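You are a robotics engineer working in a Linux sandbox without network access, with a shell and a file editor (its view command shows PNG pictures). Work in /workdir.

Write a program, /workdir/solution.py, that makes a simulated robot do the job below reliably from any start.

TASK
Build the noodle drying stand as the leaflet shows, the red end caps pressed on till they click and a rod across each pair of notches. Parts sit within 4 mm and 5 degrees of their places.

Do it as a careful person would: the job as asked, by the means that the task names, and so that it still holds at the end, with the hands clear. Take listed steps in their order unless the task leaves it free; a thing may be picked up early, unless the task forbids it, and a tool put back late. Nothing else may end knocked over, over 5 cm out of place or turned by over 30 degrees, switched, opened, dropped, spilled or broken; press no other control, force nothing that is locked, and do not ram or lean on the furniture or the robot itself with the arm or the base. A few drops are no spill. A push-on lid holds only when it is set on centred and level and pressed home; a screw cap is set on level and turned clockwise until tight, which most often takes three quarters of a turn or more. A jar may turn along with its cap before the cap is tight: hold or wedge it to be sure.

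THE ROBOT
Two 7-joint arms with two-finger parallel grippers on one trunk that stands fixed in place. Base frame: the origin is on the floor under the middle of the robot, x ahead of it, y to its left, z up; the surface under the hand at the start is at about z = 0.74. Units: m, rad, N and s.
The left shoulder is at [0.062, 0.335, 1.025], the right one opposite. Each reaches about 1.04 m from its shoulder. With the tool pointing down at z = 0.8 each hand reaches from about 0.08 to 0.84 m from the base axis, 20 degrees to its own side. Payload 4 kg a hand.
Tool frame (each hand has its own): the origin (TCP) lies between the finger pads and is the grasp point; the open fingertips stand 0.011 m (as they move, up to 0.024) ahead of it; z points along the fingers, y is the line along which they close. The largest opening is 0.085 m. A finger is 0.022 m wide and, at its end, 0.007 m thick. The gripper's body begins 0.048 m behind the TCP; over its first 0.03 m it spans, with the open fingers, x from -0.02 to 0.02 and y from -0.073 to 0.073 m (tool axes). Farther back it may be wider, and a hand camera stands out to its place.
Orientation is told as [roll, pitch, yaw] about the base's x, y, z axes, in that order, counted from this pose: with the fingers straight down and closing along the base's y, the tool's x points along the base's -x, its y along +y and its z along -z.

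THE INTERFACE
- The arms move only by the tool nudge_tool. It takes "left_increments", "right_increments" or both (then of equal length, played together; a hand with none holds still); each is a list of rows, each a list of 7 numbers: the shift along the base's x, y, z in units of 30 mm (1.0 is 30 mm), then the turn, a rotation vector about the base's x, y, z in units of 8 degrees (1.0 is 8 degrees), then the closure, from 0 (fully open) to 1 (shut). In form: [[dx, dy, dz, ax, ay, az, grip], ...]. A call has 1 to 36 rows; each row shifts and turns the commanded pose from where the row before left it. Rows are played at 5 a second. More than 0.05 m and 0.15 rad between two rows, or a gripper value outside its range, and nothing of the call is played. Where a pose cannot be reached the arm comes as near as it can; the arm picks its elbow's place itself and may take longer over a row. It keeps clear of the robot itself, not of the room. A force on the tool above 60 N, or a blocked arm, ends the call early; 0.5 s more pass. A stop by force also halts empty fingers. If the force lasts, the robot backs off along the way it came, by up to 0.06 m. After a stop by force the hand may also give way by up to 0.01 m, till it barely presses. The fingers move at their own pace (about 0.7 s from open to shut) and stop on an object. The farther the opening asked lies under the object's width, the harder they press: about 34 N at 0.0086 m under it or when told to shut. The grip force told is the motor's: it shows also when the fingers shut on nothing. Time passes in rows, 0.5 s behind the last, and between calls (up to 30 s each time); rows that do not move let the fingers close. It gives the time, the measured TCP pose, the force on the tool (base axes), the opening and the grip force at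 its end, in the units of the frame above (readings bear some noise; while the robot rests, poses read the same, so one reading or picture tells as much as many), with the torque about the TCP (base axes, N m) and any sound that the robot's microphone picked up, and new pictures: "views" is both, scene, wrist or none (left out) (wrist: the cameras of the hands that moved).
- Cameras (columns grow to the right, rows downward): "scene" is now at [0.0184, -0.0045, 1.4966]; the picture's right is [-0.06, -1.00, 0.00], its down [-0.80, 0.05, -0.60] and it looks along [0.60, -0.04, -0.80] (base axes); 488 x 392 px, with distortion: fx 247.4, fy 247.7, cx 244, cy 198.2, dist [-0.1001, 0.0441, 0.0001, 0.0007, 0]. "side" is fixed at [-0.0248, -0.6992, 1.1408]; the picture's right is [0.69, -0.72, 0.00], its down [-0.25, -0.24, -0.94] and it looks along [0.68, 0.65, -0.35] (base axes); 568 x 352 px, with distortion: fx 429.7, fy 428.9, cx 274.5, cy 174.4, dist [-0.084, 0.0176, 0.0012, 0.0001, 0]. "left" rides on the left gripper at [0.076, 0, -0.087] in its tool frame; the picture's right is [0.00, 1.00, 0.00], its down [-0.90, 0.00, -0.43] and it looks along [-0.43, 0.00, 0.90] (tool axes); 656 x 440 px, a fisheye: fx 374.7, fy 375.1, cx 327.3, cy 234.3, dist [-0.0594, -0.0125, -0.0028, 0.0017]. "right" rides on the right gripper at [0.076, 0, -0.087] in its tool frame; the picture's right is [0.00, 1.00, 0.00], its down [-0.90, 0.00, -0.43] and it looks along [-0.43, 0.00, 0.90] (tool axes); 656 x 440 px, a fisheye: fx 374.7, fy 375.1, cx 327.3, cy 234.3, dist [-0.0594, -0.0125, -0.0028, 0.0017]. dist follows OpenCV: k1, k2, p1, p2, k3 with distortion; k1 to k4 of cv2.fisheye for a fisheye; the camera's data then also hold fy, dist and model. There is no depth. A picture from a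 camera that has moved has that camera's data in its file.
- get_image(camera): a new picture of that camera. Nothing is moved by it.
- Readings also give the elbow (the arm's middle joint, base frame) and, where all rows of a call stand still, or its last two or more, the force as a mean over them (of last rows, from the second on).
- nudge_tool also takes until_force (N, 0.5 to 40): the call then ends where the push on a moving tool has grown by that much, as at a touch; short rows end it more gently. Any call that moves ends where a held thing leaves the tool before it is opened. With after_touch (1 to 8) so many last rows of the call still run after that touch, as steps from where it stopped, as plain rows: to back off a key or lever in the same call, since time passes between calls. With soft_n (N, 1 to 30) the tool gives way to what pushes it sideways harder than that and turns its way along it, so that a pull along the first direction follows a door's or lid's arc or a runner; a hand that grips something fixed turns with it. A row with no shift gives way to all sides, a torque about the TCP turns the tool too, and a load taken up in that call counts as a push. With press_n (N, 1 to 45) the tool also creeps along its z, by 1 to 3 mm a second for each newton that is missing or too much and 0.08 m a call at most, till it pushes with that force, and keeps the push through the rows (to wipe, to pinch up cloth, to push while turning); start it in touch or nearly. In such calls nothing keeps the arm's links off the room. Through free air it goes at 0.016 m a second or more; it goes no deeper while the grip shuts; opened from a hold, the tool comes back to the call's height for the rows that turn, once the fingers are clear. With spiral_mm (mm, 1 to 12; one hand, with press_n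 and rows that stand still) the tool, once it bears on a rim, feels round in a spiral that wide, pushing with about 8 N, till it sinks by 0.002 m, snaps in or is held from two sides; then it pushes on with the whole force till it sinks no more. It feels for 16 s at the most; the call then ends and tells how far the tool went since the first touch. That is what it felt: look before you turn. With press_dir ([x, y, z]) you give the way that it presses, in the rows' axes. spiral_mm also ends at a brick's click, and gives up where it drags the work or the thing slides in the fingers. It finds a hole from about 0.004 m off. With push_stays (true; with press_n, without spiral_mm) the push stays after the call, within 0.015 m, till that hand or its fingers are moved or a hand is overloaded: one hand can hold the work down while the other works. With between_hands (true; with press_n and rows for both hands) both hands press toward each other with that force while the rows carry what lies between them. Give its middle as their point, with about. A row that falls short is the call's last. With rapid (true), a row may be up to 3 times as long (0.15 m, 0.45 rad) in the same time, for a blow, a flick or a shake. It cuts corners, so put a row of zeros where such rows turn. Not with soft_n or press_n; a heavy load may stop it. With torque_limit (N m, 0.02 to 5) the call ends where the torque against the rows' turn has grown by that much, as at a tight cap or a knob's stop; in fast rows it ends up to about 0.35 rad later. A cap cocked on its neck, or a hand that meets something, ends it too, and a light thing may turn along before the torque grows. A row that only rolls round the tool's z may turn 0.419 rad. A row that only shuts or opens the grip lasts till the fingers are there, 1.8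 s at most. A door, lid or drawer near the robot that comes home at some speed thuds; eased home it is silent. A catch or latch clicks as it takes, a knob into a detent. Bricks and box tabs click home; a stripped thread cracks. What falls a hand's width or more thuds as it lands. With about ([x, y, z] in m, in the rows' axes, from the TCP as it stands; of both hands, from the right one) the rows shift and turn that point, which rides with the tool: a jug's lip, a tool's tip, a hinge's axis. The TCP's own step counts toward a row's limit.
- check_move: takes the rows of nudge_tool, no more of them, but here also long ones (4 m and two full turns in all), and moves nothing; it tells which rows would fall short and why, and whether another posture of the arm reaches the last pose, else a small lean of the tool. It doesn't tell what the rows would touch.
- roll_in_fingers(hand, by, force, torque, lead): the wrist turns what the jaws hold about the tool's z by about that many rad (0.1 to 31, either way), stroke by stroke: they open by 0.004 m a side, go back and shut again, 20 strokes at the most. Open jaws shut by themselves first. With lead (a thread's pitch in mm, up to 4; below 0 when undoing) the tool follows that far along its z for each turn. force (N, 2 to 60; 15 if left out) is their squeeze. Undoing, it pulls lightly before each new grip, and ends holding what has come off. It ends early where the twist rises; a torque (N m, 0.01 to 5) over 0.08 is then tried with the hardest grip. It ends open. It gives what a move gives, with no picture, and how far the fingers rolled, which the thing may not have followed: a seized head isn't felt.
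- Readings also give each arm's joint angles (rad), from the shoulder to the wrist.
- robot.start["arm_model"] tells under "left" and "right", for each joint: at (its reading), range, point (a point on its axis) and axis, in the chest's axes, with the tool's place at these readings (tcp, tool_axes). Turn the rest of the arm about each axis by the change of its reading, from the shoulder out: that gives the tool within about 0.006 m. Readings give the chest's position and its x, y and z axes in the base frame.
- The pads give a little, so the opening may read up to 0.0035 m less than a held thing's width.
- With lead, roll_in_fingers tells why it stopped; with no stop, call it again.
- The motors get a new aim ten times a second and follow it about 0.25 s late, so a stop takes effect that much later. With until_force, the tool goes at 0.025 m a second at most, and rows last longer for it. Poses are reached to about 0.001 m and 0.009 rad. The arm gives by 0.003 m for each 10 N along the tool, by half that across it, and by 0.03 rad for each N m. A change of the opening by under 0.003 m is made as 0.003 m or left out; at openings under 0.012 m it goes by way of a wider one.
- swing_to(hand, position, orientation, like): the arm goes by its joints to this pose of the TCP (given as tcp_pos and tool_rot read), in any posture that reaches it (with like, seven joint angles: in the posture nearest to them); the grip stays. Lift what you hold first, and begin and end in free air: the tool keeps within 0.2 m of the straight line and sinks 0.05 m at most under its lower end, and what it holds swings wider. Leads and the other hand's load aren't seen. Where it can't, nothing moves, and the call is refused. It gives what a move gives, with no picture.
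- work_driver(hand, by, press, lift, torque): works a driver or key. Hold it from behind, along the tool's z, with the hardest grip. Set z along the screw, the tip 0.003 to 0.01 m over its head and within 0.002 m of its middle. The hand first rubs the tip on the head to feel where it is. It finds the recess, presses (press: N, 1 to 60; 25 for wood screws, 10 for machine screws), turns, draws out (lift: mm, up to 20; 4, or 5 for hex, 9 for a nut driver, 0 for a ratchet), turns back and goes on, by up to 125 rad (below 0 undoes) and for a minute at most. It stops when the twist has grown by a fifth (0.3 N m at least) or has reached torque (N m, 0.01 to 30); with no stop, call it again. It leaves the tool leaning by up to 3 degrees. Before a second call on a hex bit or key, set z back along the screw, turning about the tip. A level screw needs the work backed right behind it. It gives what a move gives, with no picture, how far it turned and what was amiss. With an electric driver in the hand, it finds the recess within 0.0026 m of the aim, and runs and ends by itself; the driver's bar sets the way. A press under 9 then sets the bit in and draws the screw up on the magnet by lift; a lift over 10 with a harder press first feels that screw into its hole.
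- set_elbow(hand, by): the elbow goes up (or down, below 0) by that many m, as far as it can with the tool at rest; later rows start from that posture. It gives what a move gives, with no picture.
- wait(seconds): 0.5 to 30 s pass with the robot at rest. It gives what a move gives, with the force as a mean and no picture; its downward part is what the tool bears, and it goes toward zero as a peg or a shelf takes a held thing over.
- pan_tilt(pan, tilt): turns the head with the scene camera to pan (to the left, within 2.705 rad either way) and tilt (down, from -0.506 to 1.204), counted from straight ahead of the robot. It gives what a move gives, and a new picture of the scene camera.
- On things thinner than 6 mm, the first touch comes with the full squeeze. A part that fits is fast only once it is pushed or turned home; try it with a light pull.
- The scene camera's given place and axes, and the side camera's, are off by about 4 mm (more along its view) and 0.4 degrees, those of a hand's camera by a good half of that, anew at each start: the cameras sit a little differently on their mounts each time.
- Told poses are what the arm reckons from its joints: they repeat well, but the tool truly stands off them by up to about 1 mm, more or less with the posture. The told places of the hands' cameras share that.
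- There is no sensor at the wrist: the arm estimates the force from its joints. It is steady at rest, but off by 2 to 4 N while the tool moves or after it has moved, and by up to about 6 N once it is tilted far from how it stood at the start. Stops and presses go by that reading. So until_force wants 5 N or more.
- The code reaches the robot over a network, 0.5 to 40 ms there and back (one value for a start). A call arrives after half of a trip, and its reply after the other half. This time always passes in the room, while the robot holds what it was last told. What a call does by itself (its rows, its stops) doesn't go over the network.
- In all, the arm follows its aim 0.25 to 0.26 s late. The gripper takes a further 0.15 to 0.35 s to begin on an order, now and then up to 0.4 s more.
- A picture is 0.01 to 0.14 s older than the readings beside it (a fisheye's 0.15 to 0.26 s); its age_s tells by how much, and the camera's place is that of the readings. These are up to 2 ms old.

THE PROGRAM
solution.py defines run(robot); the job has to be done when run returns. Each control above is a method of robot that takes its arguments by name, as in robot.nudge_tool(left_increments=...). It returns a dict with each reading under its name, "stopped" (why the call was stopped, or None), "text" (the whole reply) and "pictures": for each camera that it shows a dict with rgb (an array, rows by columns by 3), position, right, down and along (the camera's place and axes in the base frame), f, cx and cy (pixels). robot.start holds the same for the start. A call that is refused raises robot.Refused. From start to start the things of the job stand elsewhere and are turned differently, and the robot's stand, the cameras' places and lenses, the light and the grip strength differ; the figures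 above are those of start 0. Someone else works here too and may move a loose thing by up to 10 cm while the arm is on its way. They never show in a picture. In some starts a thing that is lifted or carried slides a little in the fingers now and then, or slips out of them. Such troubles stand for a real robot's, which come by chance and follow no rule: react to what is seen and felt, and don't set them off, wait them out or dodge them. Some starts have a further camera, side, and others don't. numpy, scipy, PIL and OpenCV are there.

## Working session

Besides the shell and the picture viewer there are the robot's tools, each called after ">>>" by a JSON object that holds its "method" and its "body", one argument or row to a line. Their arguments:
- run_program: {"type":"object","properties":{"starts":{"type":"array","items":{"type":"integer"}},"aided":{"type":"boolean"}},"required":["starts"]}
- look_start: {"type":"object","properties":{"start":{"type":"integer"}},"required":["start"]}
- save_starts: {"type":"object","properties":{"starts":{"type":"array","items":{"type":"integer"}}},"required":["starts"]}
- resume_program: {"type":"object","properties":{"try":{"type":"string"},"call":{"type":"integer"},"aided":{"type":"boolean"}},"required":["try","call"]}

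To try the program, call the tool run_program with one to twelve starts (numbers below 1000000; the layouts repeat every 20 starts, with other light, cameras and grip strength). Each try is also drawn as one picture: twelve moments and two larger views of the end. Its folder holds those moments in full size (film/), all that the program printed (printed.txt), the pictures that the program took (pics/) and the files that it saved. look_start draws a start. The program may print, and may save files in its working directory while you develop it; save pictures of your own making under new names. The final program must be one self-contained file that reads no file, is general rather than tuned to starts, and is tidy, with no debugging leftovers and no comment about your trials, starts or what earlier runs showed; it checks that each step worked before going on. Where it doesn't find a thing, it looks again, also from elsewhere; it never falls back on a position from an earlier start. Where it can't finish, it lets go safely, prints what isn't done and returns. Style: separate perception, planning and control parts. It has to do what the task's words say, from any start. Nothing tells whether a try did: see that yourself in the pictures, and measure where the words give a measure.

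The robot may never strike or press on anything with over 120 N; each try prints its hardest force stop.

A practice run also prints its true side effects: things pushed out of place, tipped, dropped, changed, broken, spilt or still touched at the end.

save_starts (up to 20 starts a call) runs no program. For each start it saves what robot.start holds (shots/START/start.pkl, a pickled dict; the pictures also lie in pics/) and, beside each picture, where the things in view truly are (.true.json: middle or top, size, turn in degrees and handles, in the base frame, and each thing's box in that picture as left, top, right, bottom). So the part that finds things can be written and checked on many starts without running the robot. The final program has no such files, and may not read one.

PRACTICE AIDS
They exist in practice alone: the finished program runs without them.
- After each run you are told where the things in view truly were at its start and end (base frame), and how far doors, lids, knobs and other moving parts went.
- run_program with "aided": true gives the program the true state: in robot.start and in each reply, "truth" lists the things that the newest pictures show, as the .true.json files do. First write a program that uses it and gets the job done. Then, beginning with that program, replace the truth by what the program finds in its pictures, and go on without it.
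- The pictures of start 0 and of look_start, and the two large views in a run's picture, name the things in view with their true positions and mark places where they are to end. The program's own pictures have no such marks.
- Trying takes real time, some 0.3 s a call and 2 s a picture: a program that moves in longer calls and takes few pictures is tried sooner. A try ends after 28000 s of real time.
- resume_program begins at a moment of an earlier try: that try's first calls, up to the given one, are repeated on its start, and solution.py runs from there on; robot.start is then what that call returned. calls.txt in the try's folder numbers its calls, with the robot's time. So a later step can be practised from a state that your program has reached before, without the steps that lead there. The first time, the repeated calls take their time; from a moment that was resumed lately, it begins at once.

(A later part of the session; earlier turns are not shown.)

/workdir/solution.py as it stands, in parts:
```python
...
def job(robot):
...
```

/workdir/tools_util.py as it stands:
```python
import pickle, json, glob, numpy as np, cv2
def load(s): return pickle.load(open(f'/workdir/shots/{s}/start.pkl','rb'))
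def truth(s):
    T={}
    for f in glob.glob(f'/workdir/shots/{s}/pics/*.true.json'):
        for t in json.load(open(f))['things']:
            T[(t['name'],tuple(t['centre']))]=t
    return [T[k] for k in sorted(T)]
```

```bash
cd /workdir; grep -v '^    ' runs/010_start43/full.txt | sed -n '76,92p' | cut -c1-200; grep -h 'out of reach' runs/010_start7/full.txt | head -3 | cut -c70-600;  grep -h -B1 -A3 'left the tool' runs/010_*/full.txt | cut -c1-200 | head -30
```

```text
 123.3 right up [0.4294, -0.2397, 0.9999] err [ 0.3  0.5 -0.1] F [1.0, -0.2, -0.4] w 0.0405  
 124.4 right grip [0.4294, -0.2397, 0.9999] err [ 0.3  0.5 -0.1] F [1.1, -0.2, -0.4] w 0.0343  
 126.6 right move [0.3536, -0.1756, 1.0009] err [ 58.6 -51.6   0.9] F [0.1, -1.2, -0.1] w 0.0343  ['right hand out of reach, approached as far as the arm can: row 8 (row 8: joint 6, 7 at its end (1 is
 127.3 right move [0.353, -0.1766, 1.0006] err [ 58.  -52.6   0.6] F [-0.2, 0.9, -0.4] w 0.0343  ['right hand out of reach, approached as far as the arm can: row 1 (row 1: joint 6, 7 at its end (1 is 
 128.1 right move [0.3516, -0.1764, 0.9976] err [ 56.6 -52.4 169.6] F [-0.1, -1.5, 0.2] w 0.0343  ['right hand out of reach, approached as far as the arm can: row 1 (row 1: joint 6, 7 at its end (1 is
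 128.8 right move [0.3499, -0.1764, 0.9931] err [ 54.9 -52.4 165.1] F [0.0, 0.1, -1.1] w 0.0343  ['right hand out of reach, approached as far as the arm can: row 1 (row 1: joint 6, 7 at its end (1 is 
 129.5 right move [0.3486, -0.1774, 0.989] err [ 53.6 -53.4 191. ] F [-1.3, 0.6, -0.9] w 0.0343  ['right hand out of reach, approached as far as the arm can: row 1 (row 1: joint 6, 7 at its end (1 is 
 130.2 right move [0.347, -0.1772, 0.9847] err [ 52.  -53.2 186.7] F [0.1, -0.5, 2.2] w 0.0343  ['right hand out of reach, approached as far as the arm can: row 1 (row 1: joint 6, 7 at its end (1 is a
 132.4 right down [0.3471, -0.1773, 0.9545] err [ 0.1 -0.1 -0.2] F [-0.3, -0.4, 0.8] w 0.0343  
 133.9 right grip [0.3471, -0.1774, 0.9544] err [ 0.1 -0.2 -0.3] F [-0.2, -0.5, 0.8] w 0.0  
 134.7 right  [0.3471, -0.1774, 0.9544] err [ 0.1 -0.2 -0.3] F [-0.3, -0.5, 0.7] w 0.0  
 136.0 right move [0.347, -0.1771, 0.985] err [0.  0.1 0. ] F [-1.5, -0.1, 0.4] w 0.0  
lost
 139.8 right up [0.3462, -0.179, 0.9952] err [ -0.8  -1.8 -54.8] F [0.5, -0.9, 0.3] w 0.0853  ['right hand out of reach, approached as far as the arm can: row 1 (row 1: joint 6, 7 at its end (1 is at 
 140.5 right up [0.3458, -0.1807, 1.0046] err [ -1.2  -3.5 -45.4] F [0.5, -0.8, -0.4] w 0.0853  ['right hand out of reach, approached as far as the arm can: row 1 (row 1: joint 6, 7 at its end (1 is a
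   pic lost
   pic lost
0.3, -0.4, 2.8] w 0.0851  ['right hand out of reach, approached as far as the arm can: row 4 (row 4: joint 6, 7 at its end (1 is at the shoulder); short by 0.004 m and 0.087 rad)']
0.4, 1.2, 1.3] w 0.0851  ['right hand out of reach, approached as far as the arm can: row 1 (row 1: joint 6, 7 at its end (1 is at the shoulder); short by 0.004 m and 0.087 rad)']
.5, 0.3, 1.3] w 0.0851  ['right hand out of reach, approached as far as the arm can: row 1 (row 1: joint 6, 7 at its end (1 is at the shoulder); short by 0.002 m and 0.105 rad)']
 199.1 right  [0.5144, -0.3305, 0.7853] err [0. 0. 0.] F [0.5, -0.2, 7.1] w 0.0  
 200.1 right move [0.5125, -0.3324, 0.8506] err [  -1.9   -1.9 -139.4] F [0.4, 1.1, -2.4] w 0.0 stopped in row 3 (right hand): the held thing left the tool; the commanded pose is now the 
 202.1 right move [0.5146, -0.3304, 0.9904] err [0.2 0.1 0.4] F [1.2, 0.6, -1.6] w 0.0  
lost
 206.1 right up [0.5147, -0.3306, 1.05] err [ 0.3 -0.1  0. ] F [1.5, 0.7, -1.3] w 0.0851  
```

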